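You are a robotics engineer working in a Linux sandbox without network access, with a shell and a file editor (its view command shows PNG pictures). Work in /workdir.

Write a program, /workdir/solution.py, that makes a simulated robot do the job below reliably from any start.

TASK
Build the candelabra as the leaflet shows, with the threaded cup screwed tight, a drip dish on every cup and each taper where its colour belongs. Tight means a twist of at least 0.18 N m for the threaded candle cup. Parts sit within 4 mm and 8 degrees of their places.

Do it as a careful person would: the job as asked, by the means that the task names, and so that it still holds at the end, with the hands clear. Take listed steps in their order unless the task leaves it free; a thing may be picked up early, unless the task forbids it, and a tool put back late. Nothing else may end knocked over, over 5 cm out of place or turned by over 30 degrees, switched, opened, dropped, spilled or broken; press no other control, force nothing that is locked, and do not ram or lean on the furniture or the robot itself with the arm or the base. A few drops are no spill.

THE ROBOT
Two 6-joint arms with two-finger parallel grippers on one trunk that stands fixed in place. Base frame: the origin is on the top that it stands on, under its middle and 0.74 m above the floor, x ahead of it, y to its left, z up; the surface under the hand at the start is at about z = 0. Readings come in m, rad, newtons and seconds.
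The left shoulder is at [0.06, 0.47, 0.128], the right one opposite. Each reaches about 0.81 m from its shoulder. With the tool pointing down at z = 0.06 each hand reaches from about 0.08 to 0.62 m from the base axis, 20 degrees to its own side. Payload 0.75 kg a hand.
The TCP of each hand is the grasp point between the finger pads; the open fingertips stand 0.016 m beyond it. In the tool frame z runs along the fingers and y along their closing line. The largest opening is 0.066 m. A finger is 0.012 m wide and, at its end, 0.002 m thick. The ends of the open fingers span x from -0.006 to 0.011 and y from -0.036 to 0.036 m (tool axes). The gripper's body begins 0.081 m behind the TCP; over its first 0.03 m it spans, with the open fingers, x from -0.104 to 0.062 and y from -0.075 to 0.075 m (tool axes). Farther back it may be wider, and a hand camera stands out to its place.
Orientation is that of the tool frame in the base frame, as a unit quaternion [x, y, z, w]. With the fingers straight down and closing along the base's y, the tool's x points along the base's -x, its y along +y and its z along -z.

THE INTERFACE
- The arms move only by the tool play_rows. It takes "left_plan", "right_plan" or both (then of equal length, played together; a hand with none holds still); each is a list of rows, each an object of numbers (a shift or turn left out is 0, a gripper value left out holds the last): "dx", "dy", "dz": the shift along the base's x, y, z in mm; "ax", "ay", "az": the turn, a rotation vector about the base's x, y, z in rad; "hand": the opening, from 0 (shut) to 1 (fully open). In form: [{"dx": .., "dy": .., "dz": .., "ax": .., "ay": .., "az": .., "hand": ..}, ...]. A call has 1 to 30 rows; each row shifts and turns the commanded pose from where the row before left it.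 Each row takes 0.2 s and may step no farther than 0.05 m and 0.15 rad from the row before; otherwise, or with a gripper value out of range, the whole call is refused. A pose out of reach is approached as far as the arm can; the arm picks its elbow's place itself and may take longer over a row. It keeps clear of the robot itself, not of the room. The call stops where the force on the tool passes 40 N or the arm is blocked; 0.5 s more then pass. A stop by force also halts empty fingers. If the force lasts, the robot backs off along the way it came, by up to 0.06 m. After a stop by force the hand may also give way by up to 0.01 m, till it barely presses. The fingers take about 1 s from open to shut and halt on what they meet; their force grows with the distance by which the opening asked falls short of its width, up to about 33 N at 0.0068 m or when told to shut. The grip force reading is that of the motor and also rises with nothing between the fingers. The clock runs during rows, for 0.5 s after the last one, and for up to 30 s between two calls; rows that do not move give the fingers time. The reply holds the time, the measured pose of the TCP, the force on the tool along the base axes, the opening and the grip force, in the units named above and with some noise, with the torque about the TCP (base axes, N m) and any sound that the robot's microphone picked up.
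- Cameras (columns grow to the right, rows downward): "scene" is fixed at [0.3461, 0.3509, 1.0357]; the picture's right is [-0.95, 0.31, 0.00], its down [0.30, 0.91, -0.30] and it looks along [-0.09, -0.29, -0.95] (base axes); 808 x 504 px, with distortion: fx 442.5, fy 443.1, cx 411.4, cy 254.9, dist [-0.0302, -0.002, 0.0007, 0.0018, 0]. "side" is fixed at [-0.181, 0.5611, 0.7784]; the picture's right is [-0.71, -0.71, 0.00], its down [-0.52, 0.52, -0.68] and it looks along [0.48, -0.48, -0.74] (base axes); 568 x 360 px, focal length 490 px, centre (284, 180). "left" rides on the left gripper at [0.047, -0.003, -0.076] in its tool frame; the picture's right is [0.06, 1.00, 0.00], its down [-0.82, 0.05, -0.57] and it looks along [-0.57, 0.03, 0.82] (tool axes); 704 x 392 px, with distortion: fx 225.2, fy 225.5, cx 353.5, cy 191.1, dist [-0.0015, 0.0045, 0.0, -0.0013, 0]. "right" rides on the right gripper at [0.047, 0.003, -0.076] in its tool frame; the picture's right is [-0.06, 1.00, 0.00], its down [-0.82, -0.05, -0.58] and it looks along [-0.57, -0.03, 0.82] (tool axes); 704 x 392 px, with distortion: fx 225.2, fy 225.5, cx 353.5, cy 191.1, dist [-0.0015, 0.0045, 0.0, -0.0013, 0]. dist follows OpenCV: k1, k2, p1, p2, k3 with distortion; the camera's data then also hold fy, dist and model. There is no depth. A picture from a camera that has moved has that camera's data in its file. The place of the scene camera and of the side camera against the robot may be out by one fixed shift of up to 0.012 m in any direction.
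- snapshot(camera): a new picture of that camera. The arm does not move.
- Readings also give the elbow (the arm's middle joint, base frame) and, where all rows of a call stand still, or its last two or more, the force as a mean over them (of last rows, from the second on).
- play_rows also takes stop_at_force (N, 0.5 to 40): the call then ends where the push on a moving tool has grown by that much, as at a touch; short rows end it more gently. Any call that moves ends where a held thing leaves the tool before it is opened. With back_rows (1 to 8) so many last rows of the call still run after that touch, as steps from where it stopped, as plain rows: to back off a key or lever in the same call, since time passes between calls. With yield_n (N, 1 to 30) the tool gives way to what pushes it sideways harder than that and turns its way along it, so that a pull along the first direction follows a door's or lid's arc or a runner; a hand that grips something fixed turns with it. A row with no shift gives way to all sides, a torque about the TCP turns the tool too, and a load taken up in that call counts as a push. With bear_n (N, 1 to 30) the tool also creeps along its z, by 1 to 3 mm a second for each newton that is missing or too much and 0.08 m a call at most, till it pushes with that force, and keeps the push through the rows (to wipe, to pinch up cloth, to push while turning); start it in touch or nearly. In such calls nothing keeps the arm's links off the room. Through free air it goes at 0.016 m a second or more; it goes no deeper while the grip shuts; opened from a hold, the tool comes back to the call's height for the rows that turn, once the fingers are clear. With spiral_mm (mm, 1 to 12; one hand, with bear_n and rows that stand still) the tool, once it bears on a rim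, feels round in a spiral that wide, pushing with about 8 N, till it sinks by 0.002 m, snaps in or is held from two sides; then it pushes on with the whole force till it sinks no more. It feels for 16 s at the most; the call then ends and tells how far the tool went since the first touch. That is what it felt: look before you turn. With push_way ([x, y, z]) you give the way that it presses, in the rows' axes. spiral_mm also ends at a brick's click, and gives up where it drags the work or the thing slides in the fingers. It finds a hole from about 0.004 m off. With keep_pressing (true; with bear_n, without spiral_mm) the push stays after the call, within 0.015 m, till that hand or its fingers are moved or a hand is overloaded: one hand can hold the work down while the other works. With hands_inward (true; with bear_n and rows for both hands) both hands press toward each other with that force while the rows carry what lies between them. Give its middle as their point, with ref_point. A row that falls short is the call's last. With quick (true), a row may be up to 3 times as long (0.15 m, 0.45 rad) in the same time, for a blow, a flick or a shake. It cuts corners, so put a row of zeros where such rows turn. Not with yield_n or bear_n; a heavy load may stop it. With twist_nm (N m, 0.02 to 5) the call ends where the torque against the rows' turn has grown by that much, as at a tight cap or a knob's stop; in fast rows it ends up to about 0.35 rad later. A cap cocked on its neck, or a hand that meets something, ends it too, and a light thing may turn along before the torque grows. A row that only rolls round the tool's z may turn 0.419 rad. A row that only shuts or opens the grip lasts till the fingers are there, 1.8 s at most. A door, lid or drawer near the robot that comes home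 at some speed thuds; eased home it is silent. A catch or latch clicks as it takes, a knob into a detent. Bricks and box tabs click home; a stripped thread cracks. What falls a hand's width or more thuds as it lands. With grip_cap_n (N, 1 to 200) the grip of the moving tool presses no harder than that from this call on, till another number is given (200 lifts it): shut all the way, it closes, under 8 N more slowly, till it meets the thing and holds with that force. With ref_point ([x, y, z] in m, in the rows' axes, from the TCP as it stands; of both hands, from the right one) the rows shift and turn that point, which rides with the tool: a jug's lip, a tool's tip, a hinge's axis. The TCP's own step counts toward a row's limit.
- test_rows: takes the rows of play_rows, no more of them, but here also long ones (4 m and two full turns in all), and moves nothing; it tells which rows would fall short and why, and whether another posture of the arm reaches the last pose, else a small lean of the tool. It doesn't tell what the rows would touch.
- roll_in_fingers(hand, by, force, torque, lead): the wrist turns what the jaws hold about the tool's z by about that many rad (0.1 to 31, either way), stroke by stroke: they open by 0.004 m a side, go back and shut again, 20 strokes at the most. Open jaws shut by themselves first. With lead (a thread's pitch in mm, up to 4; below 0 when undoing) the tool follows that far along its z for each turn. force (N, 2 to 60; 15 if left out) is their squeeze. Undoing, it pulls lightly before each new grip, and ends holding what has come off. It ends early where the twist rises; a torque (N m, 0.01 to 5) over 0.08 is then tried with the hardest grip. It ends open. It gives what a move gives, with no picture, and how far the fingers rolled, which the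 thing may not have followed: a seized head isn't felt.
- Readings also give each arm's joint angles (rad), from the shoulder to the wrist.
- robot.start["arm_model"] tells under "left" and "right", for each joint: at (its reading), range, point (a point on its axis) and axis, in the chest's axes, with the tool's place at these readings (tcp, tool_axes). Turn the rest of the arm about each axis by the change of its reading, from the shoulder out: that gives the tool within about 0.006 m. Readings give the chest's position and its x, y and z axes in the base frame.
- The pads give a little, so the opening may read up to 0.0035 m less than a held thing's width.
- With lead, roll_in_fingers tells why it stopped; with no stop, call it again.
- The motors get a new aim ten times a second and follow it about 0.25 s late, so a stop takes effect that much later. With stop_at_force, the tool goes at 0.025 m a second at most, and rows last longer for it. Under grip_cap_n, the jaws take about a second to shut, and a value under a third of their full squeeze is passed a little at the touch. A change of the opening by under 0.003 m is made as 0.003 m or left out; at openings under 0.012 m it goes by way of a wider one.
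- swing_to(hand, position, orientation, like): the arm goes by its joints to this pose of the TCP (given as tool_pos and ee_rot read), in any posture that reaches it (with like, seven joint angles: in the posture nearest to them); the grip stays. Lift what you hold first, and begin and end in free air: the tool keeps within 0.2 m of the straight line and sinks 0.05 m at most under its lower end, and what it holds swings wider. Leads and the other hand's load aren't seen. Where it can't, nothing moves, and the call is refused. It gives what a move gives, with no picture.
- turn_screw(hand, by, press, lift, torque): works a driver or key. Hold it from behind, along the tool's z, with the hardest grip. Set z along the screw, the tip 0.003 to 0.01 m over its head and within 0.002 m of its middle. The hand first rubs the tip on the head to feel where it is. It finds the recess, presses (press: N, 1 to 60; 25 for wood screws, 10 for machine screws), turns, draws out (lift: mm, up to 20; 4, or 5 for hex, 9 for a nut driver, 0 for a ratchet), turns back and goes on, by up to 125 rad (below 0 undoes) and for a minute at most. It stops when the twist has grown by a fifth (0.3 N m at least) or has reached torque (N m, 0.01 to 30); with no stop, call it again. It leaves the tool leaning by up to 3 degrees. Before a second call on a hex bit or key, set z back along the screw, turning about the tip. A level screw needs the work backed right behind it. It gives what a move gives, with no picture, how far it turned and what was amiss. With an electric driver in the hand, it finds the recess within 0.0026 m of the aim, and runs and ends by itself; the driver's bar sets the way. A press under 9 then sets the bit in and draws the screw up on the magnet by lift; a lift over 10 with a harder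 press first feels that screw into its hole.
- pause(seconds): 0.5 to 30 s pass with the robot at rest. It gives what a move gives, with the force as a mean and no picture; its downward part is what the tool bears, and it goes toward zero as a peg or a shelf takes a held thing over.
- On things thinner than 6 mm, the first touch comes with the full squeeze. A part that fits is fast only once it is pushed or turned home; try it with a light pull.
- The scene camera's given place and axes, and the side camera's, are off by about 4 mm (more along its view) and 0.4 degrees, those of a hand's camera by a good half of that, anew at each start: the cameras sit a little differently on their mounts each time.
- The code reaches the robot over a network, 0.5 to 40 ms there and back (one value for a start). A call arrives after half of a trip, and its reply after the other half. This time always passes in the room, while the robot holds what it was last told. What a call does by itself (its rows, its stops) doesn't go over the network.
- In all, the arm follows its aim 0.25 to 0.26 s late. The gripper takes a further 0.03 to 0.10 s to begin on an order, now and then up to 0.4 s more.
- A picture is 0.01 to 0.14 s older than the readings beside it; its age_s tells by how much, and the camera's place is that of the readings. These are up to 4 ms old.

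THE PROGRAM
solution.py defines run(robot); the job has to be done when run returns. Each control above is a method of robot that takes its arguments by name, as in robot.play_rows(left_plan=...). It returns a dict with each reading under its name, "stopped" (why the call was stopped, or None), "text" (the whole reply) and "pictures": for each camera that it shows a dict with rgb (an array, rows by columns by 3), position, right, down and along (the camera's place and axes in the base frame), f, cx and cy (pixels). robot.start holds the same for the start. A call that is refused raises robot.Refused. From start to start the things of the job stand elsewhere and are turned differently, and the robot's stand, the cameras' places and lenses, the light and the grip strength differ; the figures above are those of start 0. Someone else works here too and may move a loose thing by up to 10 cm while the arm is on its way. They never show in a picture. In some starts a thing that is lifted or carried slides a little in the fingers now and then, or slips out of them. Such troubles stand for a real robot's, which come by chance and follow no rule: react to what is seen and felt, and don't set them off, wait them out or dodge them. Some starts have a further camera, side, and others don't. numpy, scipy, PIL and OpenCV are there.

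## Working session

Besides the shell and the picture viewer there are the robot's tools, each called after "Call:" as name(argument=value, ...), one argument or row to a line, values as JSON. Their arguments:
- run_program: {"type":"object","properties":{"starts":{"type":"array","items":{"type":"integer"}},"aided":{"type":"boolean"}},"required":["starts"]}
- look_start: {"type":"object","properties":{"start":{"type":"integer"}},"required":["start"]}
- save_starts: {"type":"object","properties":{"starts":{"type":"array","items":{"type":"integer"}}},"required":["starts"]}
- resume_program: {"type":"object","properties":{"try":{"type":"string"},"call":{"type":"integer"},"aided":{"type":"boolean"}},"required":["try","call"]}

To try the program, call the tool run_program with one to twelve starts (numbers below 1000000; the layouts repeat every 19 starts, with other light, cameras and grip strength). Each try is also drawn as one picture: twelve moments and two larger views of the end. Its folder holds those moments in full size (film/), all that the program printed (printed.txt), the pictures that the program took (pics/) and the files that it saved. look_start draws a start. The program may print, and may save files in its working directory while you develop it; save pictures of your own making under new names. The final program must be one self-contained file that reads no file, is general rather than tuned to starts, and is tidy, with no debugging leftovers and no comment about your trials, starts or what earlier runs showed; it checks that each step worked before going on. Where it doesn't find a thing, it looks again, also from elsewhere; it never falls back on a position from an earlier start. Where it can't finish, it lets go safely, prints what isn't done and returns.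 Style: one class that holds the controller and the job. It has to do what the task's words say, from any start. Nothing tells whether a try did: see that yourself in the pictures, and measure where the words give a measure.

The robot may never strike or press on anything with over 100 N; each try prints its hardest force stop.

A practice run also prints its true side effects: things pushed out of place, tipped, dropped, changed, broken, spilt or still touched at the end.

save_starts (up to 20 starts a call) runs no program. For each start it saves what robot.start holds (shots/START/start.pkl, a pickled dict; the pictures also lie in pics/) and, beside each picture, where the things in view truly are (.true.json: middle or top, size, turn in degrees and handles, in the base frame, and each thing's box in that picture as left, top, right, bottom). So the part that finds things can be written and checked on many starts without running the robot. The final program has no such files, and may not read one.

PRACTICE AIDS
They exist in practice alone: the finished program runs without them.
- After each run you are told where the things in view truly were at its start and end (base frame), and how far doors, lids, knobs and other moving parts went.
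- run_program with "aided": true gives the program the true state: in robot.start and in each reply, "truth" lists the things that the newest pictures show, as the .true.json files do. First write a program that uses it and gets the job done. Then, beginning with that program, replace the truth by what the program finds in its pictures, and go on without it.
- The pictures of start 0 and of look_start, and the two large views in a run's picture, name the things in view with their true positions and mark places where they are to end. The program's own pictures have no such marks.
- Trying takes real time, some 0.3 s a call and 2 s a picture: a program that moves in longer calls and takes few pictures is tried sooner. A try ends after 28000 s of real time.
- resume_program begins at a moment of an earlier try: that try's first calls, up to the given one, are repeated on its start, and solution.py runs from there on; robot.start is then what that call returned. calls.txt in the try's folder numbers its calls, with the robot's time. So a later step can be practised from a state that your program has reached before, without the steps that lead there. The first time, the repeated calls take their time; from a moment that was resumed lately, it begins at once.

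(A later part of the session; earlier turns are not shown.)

```bash
cd /workdir && cat src/p5.py
```

```text
    # Moving.  A move that goes wrong raises RuntimeError, from which the job recovers.

    def play(self, hand, poses, opening=None, touching=False, **options):
        """Commands the tool through poses; tells whether nothing stopped it, as only a `touching` move may be."""
        twists = []
        for before, after in zip([hand.command, *poses], poses):
            twist = difference(after, before)
            count = int(max(np.linalg.norm(twist[:3]) / 0.048, np.linalg.norm(twist[3:]) / 0.14)) + 1
            twists += [twist / count] * count
        rows = [dict(zip(("dx", "dy", "dz", "ax", "ay", "az"), map(float, twist * ROW_UNITS))) for twist in twists]
        if opening is not None:
            rows[0]["hand"] = min(opening * MM / FULL_OPENING, 1.0)
        for first in range(0, len(rows), 30):
            if not self.accept(hand, self.robot.play_rows(**{hand.name + "_plan": rows[first:first + 30]}, **options)):
                if touching:
                    return False
                raise RuntimeError(f"the {hand.name} arm was stopped on its way")
        hand.command = poses[-1]
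        return True

    def accept(self, hand, reply):
        """Takes in the reply to a hand's move; tells whether the move went as commanded."""
        for each in self.hands:
            self.read(each, reply)
        hand.stop = reply["stopped"] or "out of reach" * ("out of reach" in reply["text"])
        if hand.stop:
            self.note("accept", hand.stop)
            hand.command, hand.headings, hand.bias = hand.reading, np.zeros(6), np.zeros(6)
        part = self.part_in(hand)
        if part and hand.grasp and (not self.holds(hand) or "left the tool" in hand.stop):
            self.lose(part, fallen=True)
            hand.grasp = None
            raise RuntimeError(f"the {part.kind} slipped out of the fingers")
        return not hand.stop

    def part_in(self, hand):
        return next((thing for thing in self.things if thing.parent is hand), None)

    @staticmethod
    def holds(hand):
        return -5 < hand.gap / MM - hand.grasp.width < 4

    @staticmethod
    def aim_for(hand, angles):
        """Where the soft joints have to be sent to come to these readings."""
        load = np.r_[0, gravity_load(*arm_chain(hand.shoulder, angles)), 0]
        return angles + hand.bias - JOINT_SAG * load + hand.headings * (JOINT_FRICTION + LOAD_FRICTION * np.abs(load))

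    def follow(self, hand, postures, **options):
        """Moves through joint readings, and learns by how much the joints fall short of them."""
        aims, farthest = [], hand.angles
        for after in postures:
            turned = (np.abs(after - farthest) > LEAST_REVERSAL) & (np.sign(after - farthest) != hand.headings)
            hand.headings, hand.bias = np.where(turned, np.sign(after - farthest), hand.headings), hand.bias * ~turned
            farthest = np.where(hand.headings * (after - farthest) > 0, after, farthest)
            aims += [self.aim_for(hand, angles) for angles in ([after] if aims else [hand.angles, after])]
        if self.play(hand, [arm_chain(hand.shoulder, aim)[0] for aim in aims], **options) and not options.get("touching"):
            hand.bias = np.clip(hand.bias + farthest - hand.angles, -0.04, 0.04)

    def fix_command(self, hand):
        """Names the pose that the arm is to hold, since the one that rows count from changes with a stop or a push."""
        tool = arm_chain(hand.shoulder, self.aim_for(hand, hand.angles))[0]
        try:
            reply = self.robot.swing_to(hand=hand.name, position=tool[:3, 3].tolist(), like=hand.joints.tolist(),
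                                        orientation=Rotation.from_matrix(tool[:3, :3]).as_quat().tolist())
        except self.robot.Refused:
            return
        hand.command = tool
        self.accept(hand, reply)

    def angles_for(self, hand, tool):
        """The joint readings at which the tool truly has this pose."""
        errors = self.state[hand.index]
        angles = arm_angles(hand.shoulder + errors[BASE], tool @ shift(*-errors[TOOL]))
        angles = angles - self.joint_errors(hand, angles) @ errors[:BASE.start]
        backlash = np.clip(hand.backlash + (angles - hand.angles) / 0.005, -1, 1)
        return angles + errors[BACKLASH] * (backlash - hand.backlash)

    def glide(self, hand, tool, step=12 * MM, **options):
        """Moves the tool along a straight line."""
        start = self.pose_of(hand)
        twist = difference(tool, start)
        count = int(max(np.linalg.norm(twist[:3]) / step, np.linalg.norm(twist[3:]) / 0.06)) + 1
        postures = [self.angles_for(hand, nudged(start, twist * (row + 1) / count)) for row in range(count)]
        self.follow(hand, postures, **options)

    def reach(self, hand, tool, tolerance):
        """Comes down to a pose and makes up for what the soft joints fall short, but doesn't push on what stops it."""
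        bias, miss = hand.bias, np.inf
        for _ in range(4):
            self.glide(hand, tool)
            tool = shift(0, 0, min((self.pose_of(hand) - tool)[2, 3], 0)) @ tool  # going back up would overshoot
            before, miss = miss, np.linalg.norm((self.pose_of(hand) - tool)[:3, 3])
            if miss < tolerance or miss > max(0.8 * before, 2.5 * MM):
                break
        if miss > tolerance + 2 * MM:
            hand.bias = bias
            self.follow(hand, [hand.angles], touching=True)
        if miss > 6 * MM:
            raise RuntimeError(f"something is in the {hand.name} hand's way")

    def trim(self, hand, offset):
        """Shifts the tool a little, coming in from the same side each time so that the joints stick alike."""
        goal = shift(*offset) @ hand.command
        sideways = np.cross([0, 0, 1], goal[:3, 3] - hand.shoulder)
        back = 3 * MM * sideways / np.linalg.norm(sideways) + [0, 0, 8 * MM]
        self.play(hand, [shift(*share * back) @ goal for share in (1, 1, 0.4, 0, 0)])

    def sink(self, hand, depth, sideways=(0, 0)):
        """Lowers the tool slowly without turning its aim."""
        shares = np.linspace(0, 1, int(depth / (2.6 * MM)) + 2)[1:]
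        poses = [shift(*share * np.r_[sideways, -depth]) @ hand.command for share in shares]
        return self.play(hand, poses, touching=True)

    def lower(self, hand, goal, firmly_below=0.0):
        """Lowers the held part to a pose, or till it meets something; gives the height that is left.

        Only within `firmly_below` of the goal, where the part slides in a guide, is it pushed on past a first check.
        """
        def miss():
            return difference(goal, self.pose_of(self.part_in(hand)))[:3]

        checks, steered = 0, np.zeros(2)
        while checks <= 2 * (4 * MM < -miss()[2] < firmly_below) and -miss()[2] > 1.2 * MM:
            before = miss()
            depth = np.clip(-before[2], 3 * MM, 5 * MM)
            sideways = np.clip(steered + 0.5 * before[:2], -3 * MM, 3 * MM) - steered
            steered += sideways
            moved_on = self.sink(hand, depth, sideways)
            self.note("down", np.r_[miss(), 0, 0, 0])
            checks += 3 * (not moved_on) + ((miss() - before)[2] < 0.3 * depth)
        return -miss()[2]

    def roll(self, hand, angle, pace=0.13, lead=0.0, **options):
        """Rolls the tool about its own axis; tells whether nothing stopped it."""
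        angles = np.linspace(0, angle, int(abs(angle) / pace) + 2)[1:]
        return self.play(hand, [hand.command @ shift(0, 0, lead * each) @ turn(0, 0, each) for each in angles],
                         touching=True, **options)

    def rise(self, hand, height):
        """Lifts the tool straight up, as far as the arm's reach allows."""
        while height > 5 * MM and self.angles_for(hand, shift(0, 0, height) @ self.pose_of(hand))[2] < 0.35:
            height -= 5 * MM
        self.glide(hand, shift(0, 0, height) @ self.pose_of(hand))

    def set_opening(self, hand, opening, force=GRIP_FORCE):
        self.play(hand, [hand.command], opening, touching=True, grip_cap_n=force)

    def travel(self, hand, tool, opening=None):
        """Takes the tool to a pose by a way that keeps clear of everything known."""
        hand.bias = np.zeros(6)
        self.fix_command(hand)
        postures = self.free_way(hand, self.angles_for(hand, tool), opening)
        if postures is None:
            raise RuntimeError(f"the {hand.name} arm has no free way")
        hand.free_height = 0.0
        self.follow(hand, postures, opening=opening)
        hand.free_height = tool[2, 3]

    # Planning.

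    def layout(self):
        """The kind and pose of everything that isn't in a hand, by id."""
        return {id(thing): (thing.kind, self.pose_of(thing)) for thing in self.known() + self.fixtures
                if self.lineage(thing)[-1].kind != "hand"}

    @staticmethod
    def obstacles(layout, without=None, extra=np.zeros((0, 3))):
        clouds = [moved(pose, shape_of(kind).cloud) for key, (kind, pose) in layout.items() if key != id(without)]
        return cKDTree(np.vstack([extra, *clouds]), balanced_tree=False)

    def other(self, hand):
        return self.hands[hand is self.hands[0]]

    def arm_shell(self, hand):
        """Points on the outside of an arm as it stands."""
        tool, points, _ = self.true_chain(hand)
        spheres = np.vstack([placed(tool, hand_spheres(66)), link_spheres(points)])
        return np.vstack([spheres[:, :3] + spheres[:, 3:] * way for way in (*np.eye(3), *-np.eye(3))])

    def room_gauge(self, hand, opening):
        """A function that tells how far the arm, with what it holds, keeps from all else in a posture."""
        obstacles = self.obstacles(self.layout(), extra=self.arm_shell(self.other(hand)))
        spheres = hand_spheres(max(int(hand.gap / MM), opening or 0))
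        for thing in self.known():
            if self.lineage(thing)[-1] is hand:
                cloud = moved(inverse(self.pose_of(hand)) @ self.pose_of(thing), shape_of(thing.kind).cloud[::4])
                spheres = np.vstack([spheres, np.c_[cloud, np.zeros(len(cloud))]])
        errors = hand.joint_errors @ self.state[hand.index][:BASE.start]
        floor = self.top * (self.foot.local is None)

        def room(angles):
            tool, points, _ = arm_chain(hand.shoulder, angles + errors)
            gripper = placed(tool, spheres)
            most = min(headroom(gripper) - floor, body_room(angles), AMPLE_ROOM)
            return clearance(obstacles, np.vstack([gripper, link_spheres(points)]), most)

        return room

    def free_way(self, hand, goal, opening):
        """Postures, one to a row, that lead to the goal without touching anything; None if none are found."""
        def stretch(before, after):
            """Postures from one towards another as far as the way is free, closer together where there is less room."""
            postures, share, gap = [], 0, room(before)
            while share < 1:
                share += np.clip(gap / AMPLE_ROOM, 0.2, 1) / max(rows_between(before, after), 0.1)
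                angles = before + share * (after - before) if share < 1 else after
                gap = room(angles)
                if gap < min(wanted * MM, *(end_gap + (widening * rows_between(angles, end) - 3) * MM for end_gap, end in ends)):
                    break
                postures.append(angles)
            return postures

        room, random = self.room_gauge(hand, opening), np.random.default_rng(len(self.setbacks))
        ends = [(room(end), end) for end in (hand.angles, goal)]
        for wanted, widening, tries in ((32, 7, 300), (22, 4, 400), (14, 2, 600), (8, 1, 1000)):  # mm, mm a row from the ends
            way = connect(hand.angles, goal, stretch, islice(postures_near(hand, hand.angles, goal, random), tries))
            if way:
                return straighten(way, stretch)[1:]
        return None

    def postures_for(self, hand, tools):
        """About the joint readings for poses of the tool, good enough to judge them by."""
        return arm_angles(hand.shoulder, tools) - self.state[hand.index][:6]

    def site(self, kind, pose, grasps, lift, obstacles):
        """The ways to take or leave a part at a pose: for each hand and grasp, a bound on the cost and the best way."""
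        tools = pose @ spins_of(kind)[None] @ np.array([grasp.pose for grasp in grasps])[:, None]
        slant = np.where(tools[..., 2, 2] < -0.45, 4 * tools[..., 2, 1] ** 2, np.inf)
        slant += sum(3 * np.exp(-np.linalg.norm((tools - tool) * [2, 2, 2, 25], axis=(2, 3))) for tool in self.setbacks)
        costs = np.array([slant + sum(strain(hand, self.postures_for(hand, shift(0, 0, z) @ tools)) for z in (0, lift))
                          for hand in self.hands])

        @lru_cache(maxsize=None)
        def best(side, index):
            hand, spheres, result = self.hands[side], hand_spheres(grasps[index].opening), (np.inf, None)
            for spin in np.argsort(costs[side, index]):
                cost, tool = costs[side, index, spin], tools[index, spin]
                if cost >= result[0]:
                    break
                swept = np.vstack([placed(shift(0, 0, z) @ tool, spheres) for z in (0, 0.012, lift / 2, lift)])
                if headroom(swept) < 0.2 * MM or headroom(swept[swept[:, 3] > 0]) < 2 * MM:
                    continue
                links = link_spheres(arm_chain(hand.shoulder, arm_angles(hand.shoulder, tool))[1])
                own = clearance(surface_of(kind), placed(inverse(pose), swept), 10 * MM)
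                room = clearance(obstacles, np.vstack([swept, links]), 20 * MM) if own > 2.5 * MM else 0
                if room > 3 * MM:
                    sight = moved(tool, np.outer(np.linspace(0.35, 0.8, 6), CAMERA_PLACE))
                    cost += 4 * (obstacles.query(sight, distance_upper_bound=0.01)[0].min() < 7 * MM)
                    cost += [20, 20, 1.5] @ np.exp(-np.array([own / 1.5, room / 3, headroom(swept) / 1.5]) / MM)
                    result = min(result, (cost, tool), key=lambda way: way[0])
            return result

        return Record(pose=pose, grasps=grasps, bounds=costs.min(axis=2), best=best)

    def transfer(self, part, source, target, seating=False):
        """The best way to take a part from one site to another with one hand, if there is any."""
        dislikes = np.array([grasp.dislike + (grasp.blindness if seating else 0) for grasp in source.grasps])
        bounds, best = dislikes + source.bounds / 2 + target.bounds, Record(cost=np.inf)
        for side, index in zip(*np.unravel_index(np.argsort(bounds, axis=None), bounds.shape)):
            if bounds[side, index] >= best.cost:
                break
            first, take = source.best(side, index)
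            second, give = target.best(side, index) if take is not None else (np.inf, None)
            if dislikes[index] + first / 2 + second < best.cost:
                best = Record(cost=dislikes[index] + first / 2 + second, hand=self.hands[side], part=part, take=take,
                              grasp=source.grasps[index], source=source.pose, seating=seating,
                              target=give @ inverse(take) @ source.pose)
        return best if best.cost < np.inf else None

    def stands(self, kind, tilt, obstacles):
        """Free poses on the table for a part tilted by so many degrees: some that both hands reach, some for each."""
        spots = np.array([shift(x, y, 0) for x in np.arange(0.08, 0.56, 0.02) for y in np.arange(-0.46, 0.47, 0.02)])
        yaws = range(0, 360, 45) if tilt else range(0, 180, 30) if kind in BRANCHES else (0,)
        rests = np.array([turn(0, 0, yaw * DEGREE) @ grounded(kind, turn(tilt * DEGREE, 0, 0)) for yaw in yaws])
        cloud, flat = shape_of(kind).cloud, cKDTree(obstacles.data[obstacles.data[:, 2] < 0.3, :2])
        outlines = np.array([moved(rest, cloud[::len(cloud) // 30])[:, :2] for rest in rests])
        room = flat.query(spots[:, None, None, :2, 3] + outlines, distance_upper_bound=0.08)[0].min(axis=2)
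        tools = spots[:, None] @ np.array([spin @ shift(0, 0, 0.05) @ pointing(lean * DEGREE)
                                           for spin in spins_of("cup")[::4] for lean in (10, 35)])
        left, right = (strain(hand, self.postures_for(hand, tools)).min(axis=1) for hand in self.hands)
        crowding = 40 * np.maximum(0.08 - room, 0).mean(axis=1) + 2 * np.abs(spots[:, 1, 3])
        crowding[room.max(axis=1) < 0.03] = np.inf
        poses = []
        for cost in ([left + right] * 3 + [3 * left, 3 * right]) * (1 if tilt else 2) + [3 * left, 3 * right]:
            best = np.argmin(cost + crowding)
            if cost[best] + crowding[best] < np.inf:
                poses += list(spots[best] @ rests[room[best] >= 0.03])
                crowding[np.linalg.norm((spots - spots[best])[:, :2, 3], axis=1) < 0.06] = np.inf
        return poses

    def relay(self, part, layout, spots):
        """A part's pose and, if obstacles are given for `spots`, free ones for it, with the transfers between them."""
        @lru_cache(maxsize=None)
        def site(place, purpose):
            return self.site(part.kind, poses[place], grasps_of(part.kind, purpose), HOVER, obstacles)

        @lru_cache(maxsize=None)
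        def leg(start, end):
            purposes = ("carry", "turn") if upright[start] and upright[end] else ("turn",)
            return next(filter(None, (self.transfer(part, site(start, each), site(end, each)) for each in purposes)), None)

        poses, obstacles = [layout[id(part)][1]], self.obstacles(layout, without=part)
        if spots is not None:
            poses += self.stands(part.kind, 0, spots)
            poses += self.stands(part.kind, max(RESTS[part.kind][:2]), spots) if poses[0][2, 2] < 0.9 else []
        upright = [pose[2, 2] > 0.9 for pose in poses]
        return Record(site=site, leg=leg, upright=upright, places=range(1, len(poses)), obstacles=obstacles)

    def route(self, part, seat, lift, layout, stops):
        """Transfers that bring a part to its seat, with so many stops on the table; None if there are none."""
        @lru_cache(maxsize=None)
        def last(start):
            purpose = "screw" if part.kind == "cup" else "carry" if relay.upright[start] else "turn"
            if relay.upright[start] or part.kind == "taper":
                return self.transfer(part, relay.site(start, purpose), goal(purpose), seating=True)
            return None

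        @lru_cache(maxsize=None)
        def goal(purpose):
            return self.site(part.kind, seat, grasps_of(part.kind, purpose), lift, relay.obstacles)

        relay = self.relay(part, layout, self.obstacles(layout, without=part) if stops else None)
        leg, places = relay.leg, relay.places
        routes = [[[last(0)]],
                  ([leg(0, stop), last(stop)] for stop in places if last(stop)),
                  ([leg(0, first), leg(first, stop), last(stop)] for first in places if leg(0, first)
                   for stop in islice(filter(last, places), 3))][stops]
        return min(islice(filter(all, routes), 8), key=self.cost_of, default=None)

    @staticmethod
    def cost_of(route):
        return sum(leg.cost + (4 if leg.part.kind == "taper" and not leg.seating else 2) for leg in route) if route else np.inf
```

```bash
cd /workdir && cat src/p2.py && sed -n 56,240p src/p3.py
```

```text
def ring(radius, z, count=40):
    angles = np.arange(count) * 2 * np.pi / count
    return np.c_[radius * np.cos(angles), radius * np.sin(angles), np.full(count, z)]


def lathe(profile, count=40):
    return np.array([ring(radius, z, count) for radius, z in profile])


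def square_ring(half, z):
    points = ring(1, z)
    points[:, :2] *= half / np.abs(points[:, :2]).max(axis=1, keepdims=True)
    return points


def octagon(half, flat, z):
    quarter = [np.array([[half, -flat, z], [half, flat, z]])]
    return np.vstack([moved(turn(0, 0, side * np.pi / 2), quarter[0]) for side in range(4)])


def prism(sections):
    """A closed solid through rectangles (x0, x1, y0, y1, z)."""
    rings = np.array([[[x1, y0, z], [x1, y1, z], [x0, y1, z], [x0, y0, z]] for x0, x1, y0, y1, z in sections], float)
    return np.array([np.tile(rings[0].mean(axis=0), (4, 1)), *rings, np.tile(rings[-1].mean(axis=0), (4, 1))])


def branch_lofts(reach):
    """An arm of the candelabra: a hub with a square hole, two curved rods and two cups."""
    hub = np.array([square_ring(8.25, 18.1), square_ring(8.25, 2), square_ring(10.25, 0), ring(17.2, 0),
                    ring(17.2, 18.1), square_ring(8.25, 18.1)])
    cup = lathe([(0, 0), (8.5, 0), (8.5, 11), (19.1, 20.5), (13.5, 20.5), (13.5, 46), (10.6, 46),
                 (10.6, 24), (0, 24)], 32)
    along = np.r_[17 + (reach - 17) * np.array([0, 0.12, 0.25, 0.4, 0.55, 0.7]), reach - 8]
    heights = np.array([12, 15.8, 19.6, 17.5, 13.3, 9.9, 7])
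    slopes = np.arctan(np.gradient(heights, along))
    rod = np.array([moved(shift(x, 0, z) @ turn(0, np.pi / 2 - slope, 0), ring(3.75, 0, 16))
                    for x, z, slope in zip(along, heights, slopes)])
    return [hub, cup + [reach, 0, 0], cup - [reach, 0, 0], rod, rod * [-1, -1, 1]]


def lofts_of(kind):
    """The surfaces of a kind of thing in mm, each a stack of closed rings."""
    if kind in BRANCHES:
        return branch_lofts(BRANCHES[kind])
    if kind.endswith("finger") or kind.endswith("fingertip"):
        lofts = [prism([(-11.9, 20.3, 0, 27.9, -44), (-1.8, 8.15, 0, 1.75, 16)]),
                 prism([(-16, 28, 0, 34, -66), (-14, 28, 0, 34, -52), (-11, 17, 0, 34, -40)])]
        if kind.endswith("tip"):
            lofts = [prism([(-8.2, 15.8, 0, 18.3, -22), (-1.8, 8.15, 0, 1.75, 16)])[1:]]
        return lofts if kind.startswith("first") else [(loft * [1, -1, 1])[:, ::-1] for loft in lofts]
    return {
        "foot": [lathe([(0, 0), (56, 0), (66.3, 6.2), (56, 12.5), (56, 17.5), (13.8, 37.4), (12.5, 47), (20, 62.2),
                        (12.3, 74.8), (12.3, 77.8), (19.1, 82.5), (19.1, 87.6), (0, 87.6)], 48)],
        "post": [np.array([octagon(7.95, 6.5, 0), octagon(7.95, 6.5, 63.4), octagon(5.9, 4.4, 67.7),
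                           octagon(0, 0, 67.7)]), lathe([(3.7, 67.7), (3.7, 80.7), (2, 82), (0, 82)], 16)],
        "bead": [lathe([(10.6, 24), (10.6, 0), (16.5, 0), (19.7, 6), (20.3, 12), (19.7, 18), (16.5, 24), (10.6, 24)])],
        "collar": [lathe([(10.8, 9.6), (10.8, 0), (21.9, 0), (21.9, 9.6), (10.8, 9.6)])],
        "cup": [lathe([(0, 10), (3.5, 10), (3.5, 1.5), (5.4, 0), (14.9, 0), (14.9, 13.2), (19, 17.1), (19, 20.2),
                       (13.55, 20.2), (13.55, 46), (10.6, 46), (10.6, 24), (0, 24)])],
        "dish": [lathe([(14.45, 3.6), (14.45, 0), (27.1, 0), (27.1, 11), (25.05, 11), (25.05, 3.6), (14.45, 3.6)])],
        "taper": [lathe([(0, 0), (10, 0), (10, 72), (8.3, 108), (1.8, 120), (0, 120)], 32)],
        "rack": [prism([(-23.5, 23.5, -130, 130, 0), (-23.5, 23.5, -130, 130, 30)])],
        "leaflet": [prism([(0, 3, -210, 210, 0), (155, 158, -210, 210, 252)])],
        "plinth": [lathe([(0, 0), (95, 0), (95, 20), (55, 20), (55, 40), (0, 40)], 16)],
        "trunk": [np.concatenate([lathe([(0, 0), (50, 0), (50, 35), (35, 80)], 16),
                                  lathe([(35, 600), (0, 600)], 16) - [165, 0, 0]])],
    }[kind]


def surface_points(corners, spacing):
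    """Points at about the given spacing on quadrilaterals."""
    points = []
    for a, b, c, d in corners:
        counts = [int(np.linalg.norm(side) / spacing) + 2 for side in (np.maximum(abs(b - a), abs(c - d)), d - a)]
        u, v = np.linspace(0, 1, counts[0])[:, None, None], np.linspace(0, 1, counts[1])[None, :, None]
        points.append(((a + u * (b - a)) * (1 - v) + (d + u * (c - d)) * v).reshape(-1, 3))
    points = np.vstack(points)
    return points[np.unique(np.round(points / spacing), axis=0, return_index=True)[1]]


@lru_cache(maxsize=None)
def shape_of(kind):
    """The mesh of a kind of thing in metres, with its edges and a cloud of points on its surface."""
    vertices, quads = np.zeros((0, 3)), []
    for loft in lofts_of(kind):
        index = len(vertices) + np.arange(loft.shape[0] * loft.shape[1]).reshape(loft.shape[:2])
        after = np.roll(index, -1, axis=1)
        quads.append(np.stack([index[:-1], after[:-1], after[1:], index[1:]], axis=-1).reshape(-1, 4))
        vertices = np.vstack([vertices, loft.reshape(-1, 3) * MM])
    quads = np.vstack(quads)
    corners = vertices[quads]
    normals = np.cross(corners[:, 2] - corners[:, 0], corners[:, 3] - corners[:, 1])
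    normals /= np.linalg.norm(normals, axis=1, keepdims=True)
    same = np.unique(np.round(vertices * 1e6) + 0.0, axis=0, return_inverse=True)[1].ravel()
    ends = np.c_[quads.ravel(), np.roll(quads, -1, axis=1).ravel()]
    key = same[ends].min(axis=1) * len(vertices) + same[ends].max(axis=1)
    order = np.argsort(key, kind="stable")
    order = order[same[ends[order, 0]] != same[ends[order, 1]]]
    shared = np.flatnonzero(np.diff(key[order]) == 0)
    faces = np.c_[order[shared], order[shared + 1]] // 4
    creased = (normals[faces[:, 0]] * normals[faces[:, 1]]).sum(axis=1) < np.cos(28 * DEGREE)
    low, high = vertices.min(axis=0), vertices.max(axis=0)
    mirrors = (corners[..., 2].min(axis=1) == 0) & (normals[:, 2] > -0.5) & (kind == "dish")  # these faces look like the table
    return Record(vertices=vertices, quads=quads, normals=normals, centres=corners.mean(axis=1), faces=faces,
                  mirrors=mirrors,
                  edges=ends[order[shared]], creased=creased, middle=(low + high) / 2,
                  radius=np.linalg.norm(high - low) / 2,
                  cloud=surface_points(corners, (10 if kind in ("leaflet", "trunk", "plinth") else 4) * MM))


def make_view(picture):
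    """A picture with its lens, its gradients and its colours against the table's green."""
    rgb = picture["rgb"].astype(np.float32)
    image, soft = cv2.GaussianBlur(rgb, (0, 0), 0.7), cv2.GaussianBlur(rgb, (0, 0), 1.2)
    across, down = cv2.Sobel(soft, -1, 1, 0) / 8, cv2.Sobel(soft, -1, 0, 1) / 8
    red, green, blue = np.moveaxis(np.log(image + 5), 2, 0)
    tints = np.dstack([red - green, blue - green, green])
    table = (tints[..., 0] < -0.1) & (tints[..., 1] < -0.05) & (tints[..., 1] > -0.45)
    tints -= np.median(tints[table], axis=0) if table.mean() > 0.01 else np.float32([-0.25, -0.17, 5.0])
    return Record(image=image, tints=tints, size=np.array(rgb.shape[1::-1]), colours={},
                  gradients=np.dstack([(a * b).sum(axis=2) for a, b in ((across, across), (across, down), (down, down))]),
                  focal=np.array([picture["f"], picture.get("fy", picture["f"])]),
                  centre=np.array([picture["cx"], picture["cy"]]) - 0.5, lens=np.array(picture.get("dist", np.zeros(5))))


def camera_pose(picture):
    pose = shift(*picture["position"])
    left, _, right = np.linalg.svd(np.array([picture["right"], picture["down"], picture["along"]], float).T)
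    pose[:3, :3] = left @ right
    return pose


def colour_map(view, colour):
    """For each pixel, how likely it shows the colour rather than the table or anything else."""
    def closeness(name):
        nearest = np.inf
        for start, end in np.float32(COLOURS[name]) / COLOUR_SPREAD:
            offset, way = view.tints / COLOUR_SPREAD - start, end - start
            offset -= np.clip(offset @ way / (way @ way), 0, 1)[..., None] * way
            nearest = np.minimum(nearest, np.einsum("ijk,ijk->ij", offset, offset))
        return np.exp(-nearest / 2)

    if "table" not in view.colours:
        view.colours["table"] = closeness("table")
    if colour not in view.colours:
        own = closeness(colour)
        view.colours[colour] = own / (own + view.colours["table"] + 0.08)
    return view.colours[colour]


def project(view, points):
    """The pixels of points that are given in the camera's frame."""
    depth = np.maximum(points[..., 2], 1e-3)
    x, y = points[..., 0] / depth, points[..., 1] / depth
    k1, k2, p1, p2, k3 = view.lens
    square = np.minimum(x * x + y * y, 4)
    gain = 1 + square * (k1 + square * (k2 + square * k3))
    return np.stack([x * gain + 2 * p1 * x * y + p2 * (square + 2 * x * x),
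                     y * gain + 2 * p2 * x * y + p1 * (square + 2 * y * y)], axis=-1) * view.focal + view.centre


def in_picture(view, points, border=4):
    pixels = project(view, points)
    return (points[..., 2] > 0.02) & (pixels > border).all(axis=-1) & (pixels < view.size - border - 1).all(axis=-1)


def sample(image, pixels):
    return cv2.remap(image, np.float32(pixels), None, cv2.INTER_LINEAR, borderMode=cv2.BORDER_CONSTANT)


def screen(shape, pose):
    """The faces of a shape that look at the camera; `pose` is in the camera's frame."""
    normals = shape.normals @ pose[:3, :3].T
    corners = moved(pose, shape.vertices)[shape.quads]
    offsets = (normals * corners.mean(axis=1)).sum(axis=1)
    front = (offsets < 0) & (corners[..., 2] > 0.005).all(axis=1)
    flat = corners[front, :, :2] / corners[front, :, 2:]
    return Record(flat=flat, low=flat.min(axis=1), high=flat.max(axis=1), normals=normals[front], offsets=offsets[front])


def hidden(screens, points):
    """Which points, given in the camera's frame, lie behind one of the screens."""
    result = np.zeros(len(points), bool)
    flat = points[:, :2] / points[:, 2:]
    for faces in screens:
        if not len(faces.flat):
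            continue
        near = np.flatnonzero(((flat > faces.low.min(axis=0)) & (flat < faces.high.max(axis=0))).all(axis=1) & ~result)
        x, y = flat[near, :1], flat[near, 1:]
        point, face = np.nonzero((x >= faces.low[:, 0]) & (x <= faces.high[:, 0])
                                 & (y >= faces.low[:, 1]) & (y <= faces.high[:, 1]))
        point, corners = near[point], faces.flat[face]
        sides, arrows = np.roll(corners, -1, axis=1) - corners, flat[point, None] - corners
        inside = (sides[..., 0] * arrows[..., 1] - sides[..., 1] * arrows[..., 0] <= 1e-12).all(axis=1)
        share = faces.offsets[face] / np.minimum((points[point] * faces.normals[face]).sum(axis=1), -1e-12)
        result[point[inside & ((1 - share) * np.linalg.norm(points[point], axis=1) > 1.2 * MM)]] = True
    return result


def uncovered(view, screens):
    """Which pixels no screen covers."""
    free = np.ones(view.size[::-1], np.float32)
    for faces in screens:
        for corners in project(view, np.dstack([faces.flat, np.ones(faces.flat.shape[:2])])):
            cv2.fillConvexPoly(free, np.int32(np.clip(corners, -4000, 4000) * 8), 0, shift=3)
    return free


def over_table(view, eye):
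    """Which pixels have the table behind them."""
    flat = (np.dstack(np.meshgrid(*map(np.arange, view.size))) - view.centre) / view.focal
    rays = flat @ eye[:3, :2].T + eye[:3, 2]
    spots = eye[:2, 3] + rays[..., :2] * eye[2, 3] / np.maximum(-rays[..., 2:], 1e-6)
    low, high = np.transpose(TABLE)
    return ((spots > low) & (spots < high)).all(axis=2)


def contour(view, shape, pose, screens, most=400):
    """Visible points on a shape's silhouette and creases, with their outward normals in the picture."""
    front = ((((inverse(pose)[:3, 3] - shape.centres) * shape.normals).sum(axis=1) > 0) & ~shape.mirrors)[shape.faces]
    rim = front[:, 0] != front[:, 1]
    vertices = moved(pose, shape.vertices)
    chosen = np.flatnonzero((rim | front[:, 0] & shape.creased) & (vertices[shape.edges, 2] > 0.02).all(axis=1))
    ends = project(view, vertices)[shape.edges[chosen]]
    inside = (ends.max(axis=1) > 0).all(axis=1) & (ends.min(axis=1) < view.size).all(axis=1)
    chosen, ends = chosen[inside], ends[inside]
    lengths = np.minimum(np.linalg.norm(ends[:, 1] - ends[:, 0], axis=1), 400) + 1e-9
    step = max(2.0, lengths.sum() / most / 2)
    marks = np.arange(step / 2, lengths.sum(), step)
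    which = np.searchsorted(np.cumsum(lengths), marks)
    share = ((np.cumsum(lengths)[which] - marks) / lengths[which])[:, None]
    chosen = chosen[which]
    start, end = vertices[shape.edges[chosen, 0]], vertices[shape.edges[chosen, 1]]
    points = start * share + end * (1 - share)
    keep = in_picture(view, points)
    keep[keep] = ~hidden([screen(shape, pose), *screens], points[keep])
    chosen, points, tangents = chosen[keep], points[keep], (end - start)[keep]
    pixels = project(view, points)
    normals = (project(view, points + 1e-3 * tangents) - pixels)[:, ::-1] * [1, -1]
    normals /= np.linalg.norm(normals, axis=1, keepdims=True) + 1e-12
    outward = shape.normals[shape.faces[chosen]].sum(axis=1) @ pose[:3, :3].T
    normals[((project(view, points + 1e-5 * outward) - pixels) * normals).sum(axis=1) < 0] *= -1
    beside = points + np.c_[2 * normals / view.focal * points[:, 2:], np.zeros(len(points))]
    grain = np.maximum(FINEST_STEP * view.focal[0] / points[:, 2], 1)
    return Record(points=moved(inverse(pose), points), normals=normals, grain=grain, rim=rim[chosen],
                  outline=rim[chosen] & (shape.mirrors.any() | ~hidden([screen(shape, pose)], 3 * beside)))


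def likeness(view, colours, line, pixels):
    """Scores placings (rows of pixels) of a contour by the colour step and the edge along it."""
    inner, outer = (sample(colours, pixels + side * line.grain[:, None] * line.normals) for side in (-1.3, 1.7))
    x, y = line.normals.T
    strength = np.einsum("ijk,jk->ij", sample(view.gradients, pixels), np.float32(np.c_[x * x, 2 * x * y, y * y]))
    edge = np.sqrt(np.clip(strength, 0, 100)) / 10
    step = (inner - outer) @ line.outline / max(line.outline.sum(), 0.2 * len(x))
    return (step + edge[:, line.rim].sum(axis=1) / max(line.rim.sum(), 1)) / 2


def nearest_edges(view, pixels, normals, reach):
    """How far along its normal the likeliest edge lies from each pixel, and how strong that edge is."""
    steps = np.arange(-reach - 1, reach + 1.01, 0.5)
    lines = pixels[:, None] + steps[:, None] * normals[:, None]
    profile = sum(sample(view.image, lines + side * normals[:, None, ::-1] * [1, -1]) for side in (-1, 0, 1)) / 3
    slope = np.linalg.norm(profile[:, 2:] - profile[:, :-2], axis=2)
    before, peak, after, steps = slope[:, :-2], slope[:, 1:-1], slope[:, 2:], steps[2:-2]
    merit = ((peak >= before) & (peak > after)) * np.minimum(peak, 40) * np.exp(-0.5 * (steps / (0.6 * reach)) ** 2)
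    best = np.arange(len(merit)), merit.argmax(axis=1)
    fraction = (before - after)[best] / np.minimum((before - 2 * peak + after)[best], -1e-6)
    return steps[best[1]] + 0.25 * np.clip(fraction, -1, 1), np.where(merit[best] > 0, peak[best], 0)


def pixel_jacobian(view, pose, points):
    """How the pixels of a shape's points move with a twist of its pose."""
    seen = moved(pose, points)
    by_shift = np.stack([project(view, seen + 1e-6 * axis) - project(view, seen) for axis in np.eye(3)], axis=2) * 1e6
    return np.dstack([by_shift, np.cross((seen - pose[:3, 3])[:, None], by_shift)])


def edge_evidence(view, pose, line, reach):
    """The normal equations that pull a contour onto the picture's edges, and the share that lies on them."""
    points, grain = moved(pose, line.points), line.grain[:, None]
    gaps, strengths = nearest_edges(view, project(view, points), grain * line.normals, reach)
    weights = np.clip((strengths - 3) / 12, 0, 1) / (1 + (gaps / (0.3 * reach)) ** 2) ** 2
    rows = np.einsum("ij,ijk->ik", line.normals / grain, pixel_jacobian(view, pose, line.points))
    slack = 0.8 + 0.15 * MM * view.focal[0] / points[:, 2] / line.grain
    agreement = ((np.abs(gaps) < slack) & (strengths > 4))[line.rim].sum() / max(line.rim.sum(), 1)
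    return rows.T @ (rows * weights[:, None]), rows.T @ (gaps * weights), agreement, weights.mean()


def align(view, colours, shape, pose, prior, screens):
    """Fits a shape to the picture from a pose in the camera's frame that is known to the covariance `prior`."""
    line = contour(view, shape, pose, screens, most=150)
    if line.rim.sum() < 12:
        return None
    motion = pixel_jacobian(view, pose, line.points)
    values, vectors = np.linalg.eigh(prior)
    root, twist = vectors * np.sqrt(np.maximum(values, 0)), np.zeros(6)
    blur = np.sqrt(((motion @ root) ** 2).sum(axis=(1, 2)).mean())
    if blur > 1.2:
        pixels, random, draw = project(view, moved(pose, line.points)), np.random.default_rng(0), np.zeros(6)
        for scale, count in ((1.4, 60 * blur ** 2), (min(1.0, 4 / blur), 500), (min(0.5, 1.5 / blur), 300)):
            draws = np.vstack([draw, draw + scale * random.standard_normal((int(min(count, 6000)), 6))])
            shifts = np.float32(draws @ root.T) @ np.float32(motion.reshape(-1, 6).T)
            scores = likeness(view, colours, line, np.float32(pixels) + shifts.reshape(len(draws), -1, 2))
            draw = draws[np.argmax(scores - 0.004 * (draws ** 2).sum(axis=1))]
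        twist = root @ draw
    for reaches in ((4, 3, 3), (2, 2, 2)):
        line = contour(view, shape, nudged(pose, twist), screens)
        if line.rim.sum() < 12:
            return None
        for reach in reaches:
            weight, pull, agreement, support = edge_evidence(view, nudged(pose, twist), line, reach)
            pull = pull + weight @ twist
            twist = prior @ np.linalg.solve(np.eye(6) + weight @ prior, pull)
    pose = nudged(pose, twist)
    pixels = project(view, moved(pose, line.points))[None]
    inner = pixels[:, line.rim] - 1.5 * line.normals[line.rim]
    return Record(pose=pose, weight=weight, pull=pull - weight @ twist, agreement=agreement, size=line.rim.sum(),
                  support=support, score=likeness(view, colours, line, pixels)[0], colour=sample(colours, inner).mean(),
                  table=sample(view.colours["table"], inner).mean())


@lru_cache(maxsize=None)
def hand_spheres(opening):
    """Spheres (x, y, z, radius) that cover the gripper, for an opening in whole mm."""
    shape = shape_of("first finger")
    finger = np.vstack([shape.vertices, shape.cloud[np.unique(np.round(shape.cloud / (7 * MM)), axis=0, return_index=True)[1]]])
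    finger = np.c_[finger + [0, opening * MM / 2, 0], np.zeros(len(finger))]
    spheres = [finger, finger * [1, -1, 1, 1], [[0, 0, z, 0.04] for z in (-0.14, -0.17, -0.2)]]
    for box in (((-32, 32), (-75, 75), (-125, -76)), ((-104, -30), (-28, 28), (-150, -81)),
                ((30, 66), (-25, 25), (-120, -66))):
        grid = np.meshgrid(*[np.linspace(low + 10, high - 10, (high - low) // 20 + 1) for low, high in box], [14])
        spheres.append(np.stack(grid, axis=-1).reshape(-1, 4) * MM)
    return np.vstack(spheres)


def link_spheres(points):
    """Spheres that cover the upper arm and the forearm."""
    centres = np.vstack([np.linspace(points[1], points[2], 8), np.linspace(points[2], points[3], 9)])
    return np.c_[centres, np.full(len(centres), 0.045)]


def placed(pose, spheres):
    return np.c_[moved(pose, spheres[:, :3]), spheres[:, 3]]


def clearance(obstacles, spheres, most=0.04):
    """The smallest gap between the spheres and the obstacles, up to `most`."""
    for radius in np.unique(spheres[:, 3])[::-1]:
        if most > 0:
            gaps = obstacles.query(spheres[spheres[:, 3] == radius, :3], distance_upper_bound=radius + most)[0] - radius
            most = min(most, gaps.min())
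    return most


def headroom(spheres):
    """The smallest gap between the spheres and the table."""
    return (spheres[:, 2] - spheres[:, 3]).min()


@lru_cache(maxsize=None)
def surface_of(kind):
    return cKDTree(shape_of(kind).cloud)


def body_room(angles):
    """How far the hand keeps from its own shoulder, and the wrist from the waist's axis, beyond what they must."""
    _, lean, bend, roll, pitch, _ = np.moveaxis(angles, -1, 0)
    across = UPPER_ARM[0] * np.cos(bend) - UPPER_ARM[2] * np.sin(bend)
    along = UPPER_ARM[0] * np.sin(bend) + UPPER_ARM[2] * np.cos(bend) + FOREARM
    palm = np.sqrt(across ** 2 + along ** 2 + 0.13 ** 2
                   + 2 * 0.13 * (across * np.sin(pitch) * np.cos(roll) + along * np.cos(pitch)))
    return np.minimum(palm - 0.18, across * np.cos(lean + bend) + along * np.sin(lean + bend) - 0.06)


def strain(hand, angles):
    """How awkward a posture is, or each of many; infinite beyond the joints' limits."""
    angles = angles * [-np.sign(hand.shoulder[1]), 1, 1, 1, 1, 1]
    margins, room = np.minimum(angles - JOINT_LOW, JOINT_HIGH - angles), body_room(angles) - 0.015
    cost = np.exp(-np.abs(margins) / [0.08, 0.2, 0.2, 0.2, 0.2, 0.2]) + [0, 0, 0, 0.15, 0, 0.08] * angles ** 2
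    return np.where(np.minimum(margins.min(axis=-1), room) < 0, np.inf, cost.sum(axis=-1) + np.exp(-np.abs(room) / 0.02))


def rows_between(before, after):
    """Enough rows for a move of the joints, or for each of many, that no row is too long or turns too far."""
    step = after - before
    return np.maximum(np.linalg.norm(step * [0.65, 0.65, 0.5, 0.15, 0.2, 0], axis=-1) / 0.04,
                      np.linalg.norm(step, axis=-1) / 0.095)


def postures_near(hand, start, goal, random):
    """Random postures within the joints' limits round the straight way between two, mostly above it."""
    for _ in range(10000):
        tool = arm_chain(hand.shoulder, start + np.clip(random.uniform(-1, 2), 0, 1) * (goal - start))[0]
        twist = random.normal([0, 0, 0.09, 0, 0, 0], [0.07, 0.07, 0.06, 0.2, 0.2, 0.2]) * random.uniform(0.1, 1.1)
        angles = arm_angles(hand.shoulder, nudged(tool, twist))
        if strain(hand, angles) < np.inf:
            yield angles


def connect(start, goal, stretch, aims):
    """Grows a tree of free ways from each end, in turn towards an aim and towards each other, till they meet."""
    trees = [[[start]], [[goal]]]
    for count, aim in enumerate(chain([goal], aims)):
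        ways = [None, None]
        for side in (count % 2, 1 - count % 2):
            way = trees[side][rows_between(np.array([each[-1] for each in trees[side]]), aim).argmin()]
            for angles in stretch(way[-1], aim):
                way = [*way, angles]
                trees[side].append(way)
            ways[side], aim = way, way[-1]
        if ways[0][-1] is ways[1][-1]:
            return ways[0] + ways[1][-2::-1]
    return None


def straighten(way, stretch):
    """Cuts the corners of a way wherever that is free."""
    for span in (len(way), 40, 25, 16, 10, 6, 4):
        for first in range(0, len(way), span // 3 + 1):
            piece = way[first:first + span]
            cut = stretch(piece[0], piece[-1]) if len(piece) > 2 else []
            if cut and cut[-1] is piece[-1] and len(cut) < len(piece):
                way = way[:first + 1] + cut + way[first + span:]
    return way


@lru_cache(maxsize=None)
def grasps_of(kind, purpose):
    """The ways to hold a part in order to "carry", "screw" or "turn" it, as poses of the tool in its frame."""
    def grasp(frame, tilt, depth, width, dislike, slack=20):
        pose = frame @ pointing(tilt * DEGREE) @ shift(-2 * MM * (purpose != "screw"), 0, depth * MM - FINGERTIP)
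        sight, to_holder = moved(inverse(pose), np.array([[0, 0, 0], [0, 0, -15 * MM]])) - CAMERA_PLACE
        off_centre = np.arccos(to_holder @ CAMERA_AXIS / np.linalg.norm(to_holder)) / DEGREE
        flatness = EDGE_ON - np.arcsin(abs(pose[2, :3] @ sight) / np.linalg.norm(sight)) if kind == "dish" else -np.pi
        blindness = np.exp((off_centre - 32) / 2.5) + 3 * np.exp(flatness / (4 * DEGREE))
        return Record(pose=pose, point=frame[:3, 3], width=width, dislike=dislike, force=force,
                      opening=min(width + slack, int(FULL_OPENING / MM)),
                      blindness=blindness if off_centre < 38 and flatness < 0 else np.inf)

    width, heights, standing, lying = GRIPS[kind]
    force = HARDEST_GRIP if kind == "foot" or kind in BRANCHES and purpose == "turn" else GRIP_FORCE
    if purpose == "screw":
        return [grasp(shift(0, 0, heights[0] * MM), 0, standing + 4, width, 0)]
    if purpose == "carry":
        return [grasp(turn(0, 0, azimuth * DEGREE) @ shift(0, 0, height * MM), tilt, standing, width,
                      0.2 * rank + ((tilt - (15 if kind == "taper" else 25)) / 25) ** 2 + 0.5 * (azimuth / 90) ** 2)
                for rank, height in enumerate(heights) for tilt in (-20, 0, 15, 27, 40, 46, 52)
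                for azimuth in (range(-90, 90, 10) if kind in BRANCHES else (0,))]
    if kind in BRANCHES:
        by_cup = [grasp(shift(BRANCHES[kind] * MM, 0, 37 * MM) @ turn(0, 0, azimuth * DEGREE), tilt, 10, 27, 1 + tilt / 50)
                  for azimuth in (-90, 90) for tilt in (0, 15, 27, 40)]
        return by_cup + [grasp(shift(x * MM, 0, 18 * MM) @ turn(roll * DEGREE, 0, 0), tilt, 6, 7, 2 + abs(tilt) / 50, 13)
                         for x in (-35, 35) for roll in (-140, -102, -60, -40, 40, 60, 102, 140) for tilt in (-20, 0, 20)]
    grasps = [grasp(shift(0, 0, heights[0] * MM), side * tilt, depth, width, abs(tilt - 45) / 50 + (slack < 20), slack)
              for side in (1, -1) for tilt in (35, 45, 55, 70, 90, 110, 135, 180)
              for depth, slack in ((lying, 20), (lying / 2, 12))]
    if kind == "cup":
        grasps += [grasp(shift(0, 0, 23 * MM) @ turn(side * np.pi / 2, 0, 0), 0, 10, 46, 2) for side in (1, -1)]
    if kind == "dish":  # for one that lies upside down
        grasps += [grasp(shift(0, 0, 3.5 * MM), tilt, lying, width, 0) for tilt in (-145, -135, 135, 145)]
    return grasps


@lru_cache(maxsize=None)
def spins_of(kind):
    """The turns about its own axis that leave a part as it is."""
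    return np.array([turn(0, 0, angle * DEGREE) for angle in range(0, 360, 180 if kind in BRANCHES else 10)])
```

```bash
cd /workdir && awk 'length>120 {print FILENAME":"FNR": "length}' src/p?.py | tr '\n' ' '; echo; grep -c 'self.note(' src/p?.py; cat ed.py; cat S.sh; python -c "import pycodestyle" ; python -c "import black"; python -V
```

```text
src/p1.py:168: 121 src/p2.py:103: 127 src/p2.py:121: 122 src/p2.py:123: 121 src/p2.py:178: 121 src/p3.py:45: 133 src/p3.py:93: 128 src/p3.py:147: 121 src/p3.py:217: 123 src/p3.py:219: 121 src/p3.py:220: 122 src/p4.py:131: 122 src/p4.py:165: 124 src/p4.py:265: 129 src/p4.py:288: 127 src/p4.py:315: 130 src/p4.py:340: 125 src/p5.py:58: 122 src/p5.py:210: 129 src/p5.py:217: 126 src/p5.py:302: 123 src/p5.py:334: 127 src/p6.py:18: 121 src/p6.py:25: 124 src/p6.py:53: 123 src/p6.py:111: 130 src/p6.py:214: 122 src/p6.py:218: 130 src/p6.py:266: 127 src/p6.py:273: 122 src/p6.py:275: 127 src/p6.py:277: 124 src/p6.py:278: 121 src/p6.py:292: 132 src/p6.py:357: 126 src/p6.py:556: 122 src/p6.py:599: 127 
src/p1.py:0
src/p2.py:0
src/p3.py:0
src/p4.py:0
src/p5.py:2
src/p6.py:12
def sub(f,a,b,n=1):
    f='/workdir/src/'+f+'.py';s=open(f).read();assert s.count(a)>=1,(f,a);assert n==0 or s.count(a)==1,('many',f,a);open(f,'w').write(s.replace(a,b))
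def between(f,a,b,new):
    f='/workdir/src/'+f+'.py';s=open(f).read();i=s.index(a);j=s.index(b,i+1) if b else len(s);open(f,'w').write(s[:i]+new+s[j:])
#!/bin/bash
# S.sh RUN : compact summary
python - "$@" <<'P'
import sys,glob,re
for run in sys.argv[1:]:
  for d in sorted(glob.glob('/workdir/runs/%s*'%run)):
    out=[];n=0
    for l in open(d+'/log.txt'):
        w=l.split()
        if len(w)<3: continue
        if w[2]=='leg': out.append('%s:%s/%s%s'%(w[0],w[3][:3],w[-4][0],w[-1].split('.')[0])+('x'+w[-3] if w[-3]!='1' else ''))
        elif w[2]=='lowered': out[-1]+='.'
        elif w[2]=='stroke': out[-1]+='s'
        elif w[2]=='TROUBLE': out.append('!!%s[%s]'%(w[0],' '.join(w[3:]).replace('the ','')[:26]))
        elif w[2]=='accept' and 'twist' not in l and 'torque' not in l: out.append('<%s stop>'%w[0])
        elif w[2]=='real': out.append(' '.join(w[1:]))
    print(d[14:],' '.join(out))
P
Python 3.13.15Traceback (most recent call last):
  File "<string>", line 1, in <module>
    import pycodestyle
ModuleNotFoundError: No module named 'pycodestyle'
Traceback (most recent call last):
  File "<string>", line 1, in <module>
    import black
ModuleNotFoundError: No module named 'black'
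```

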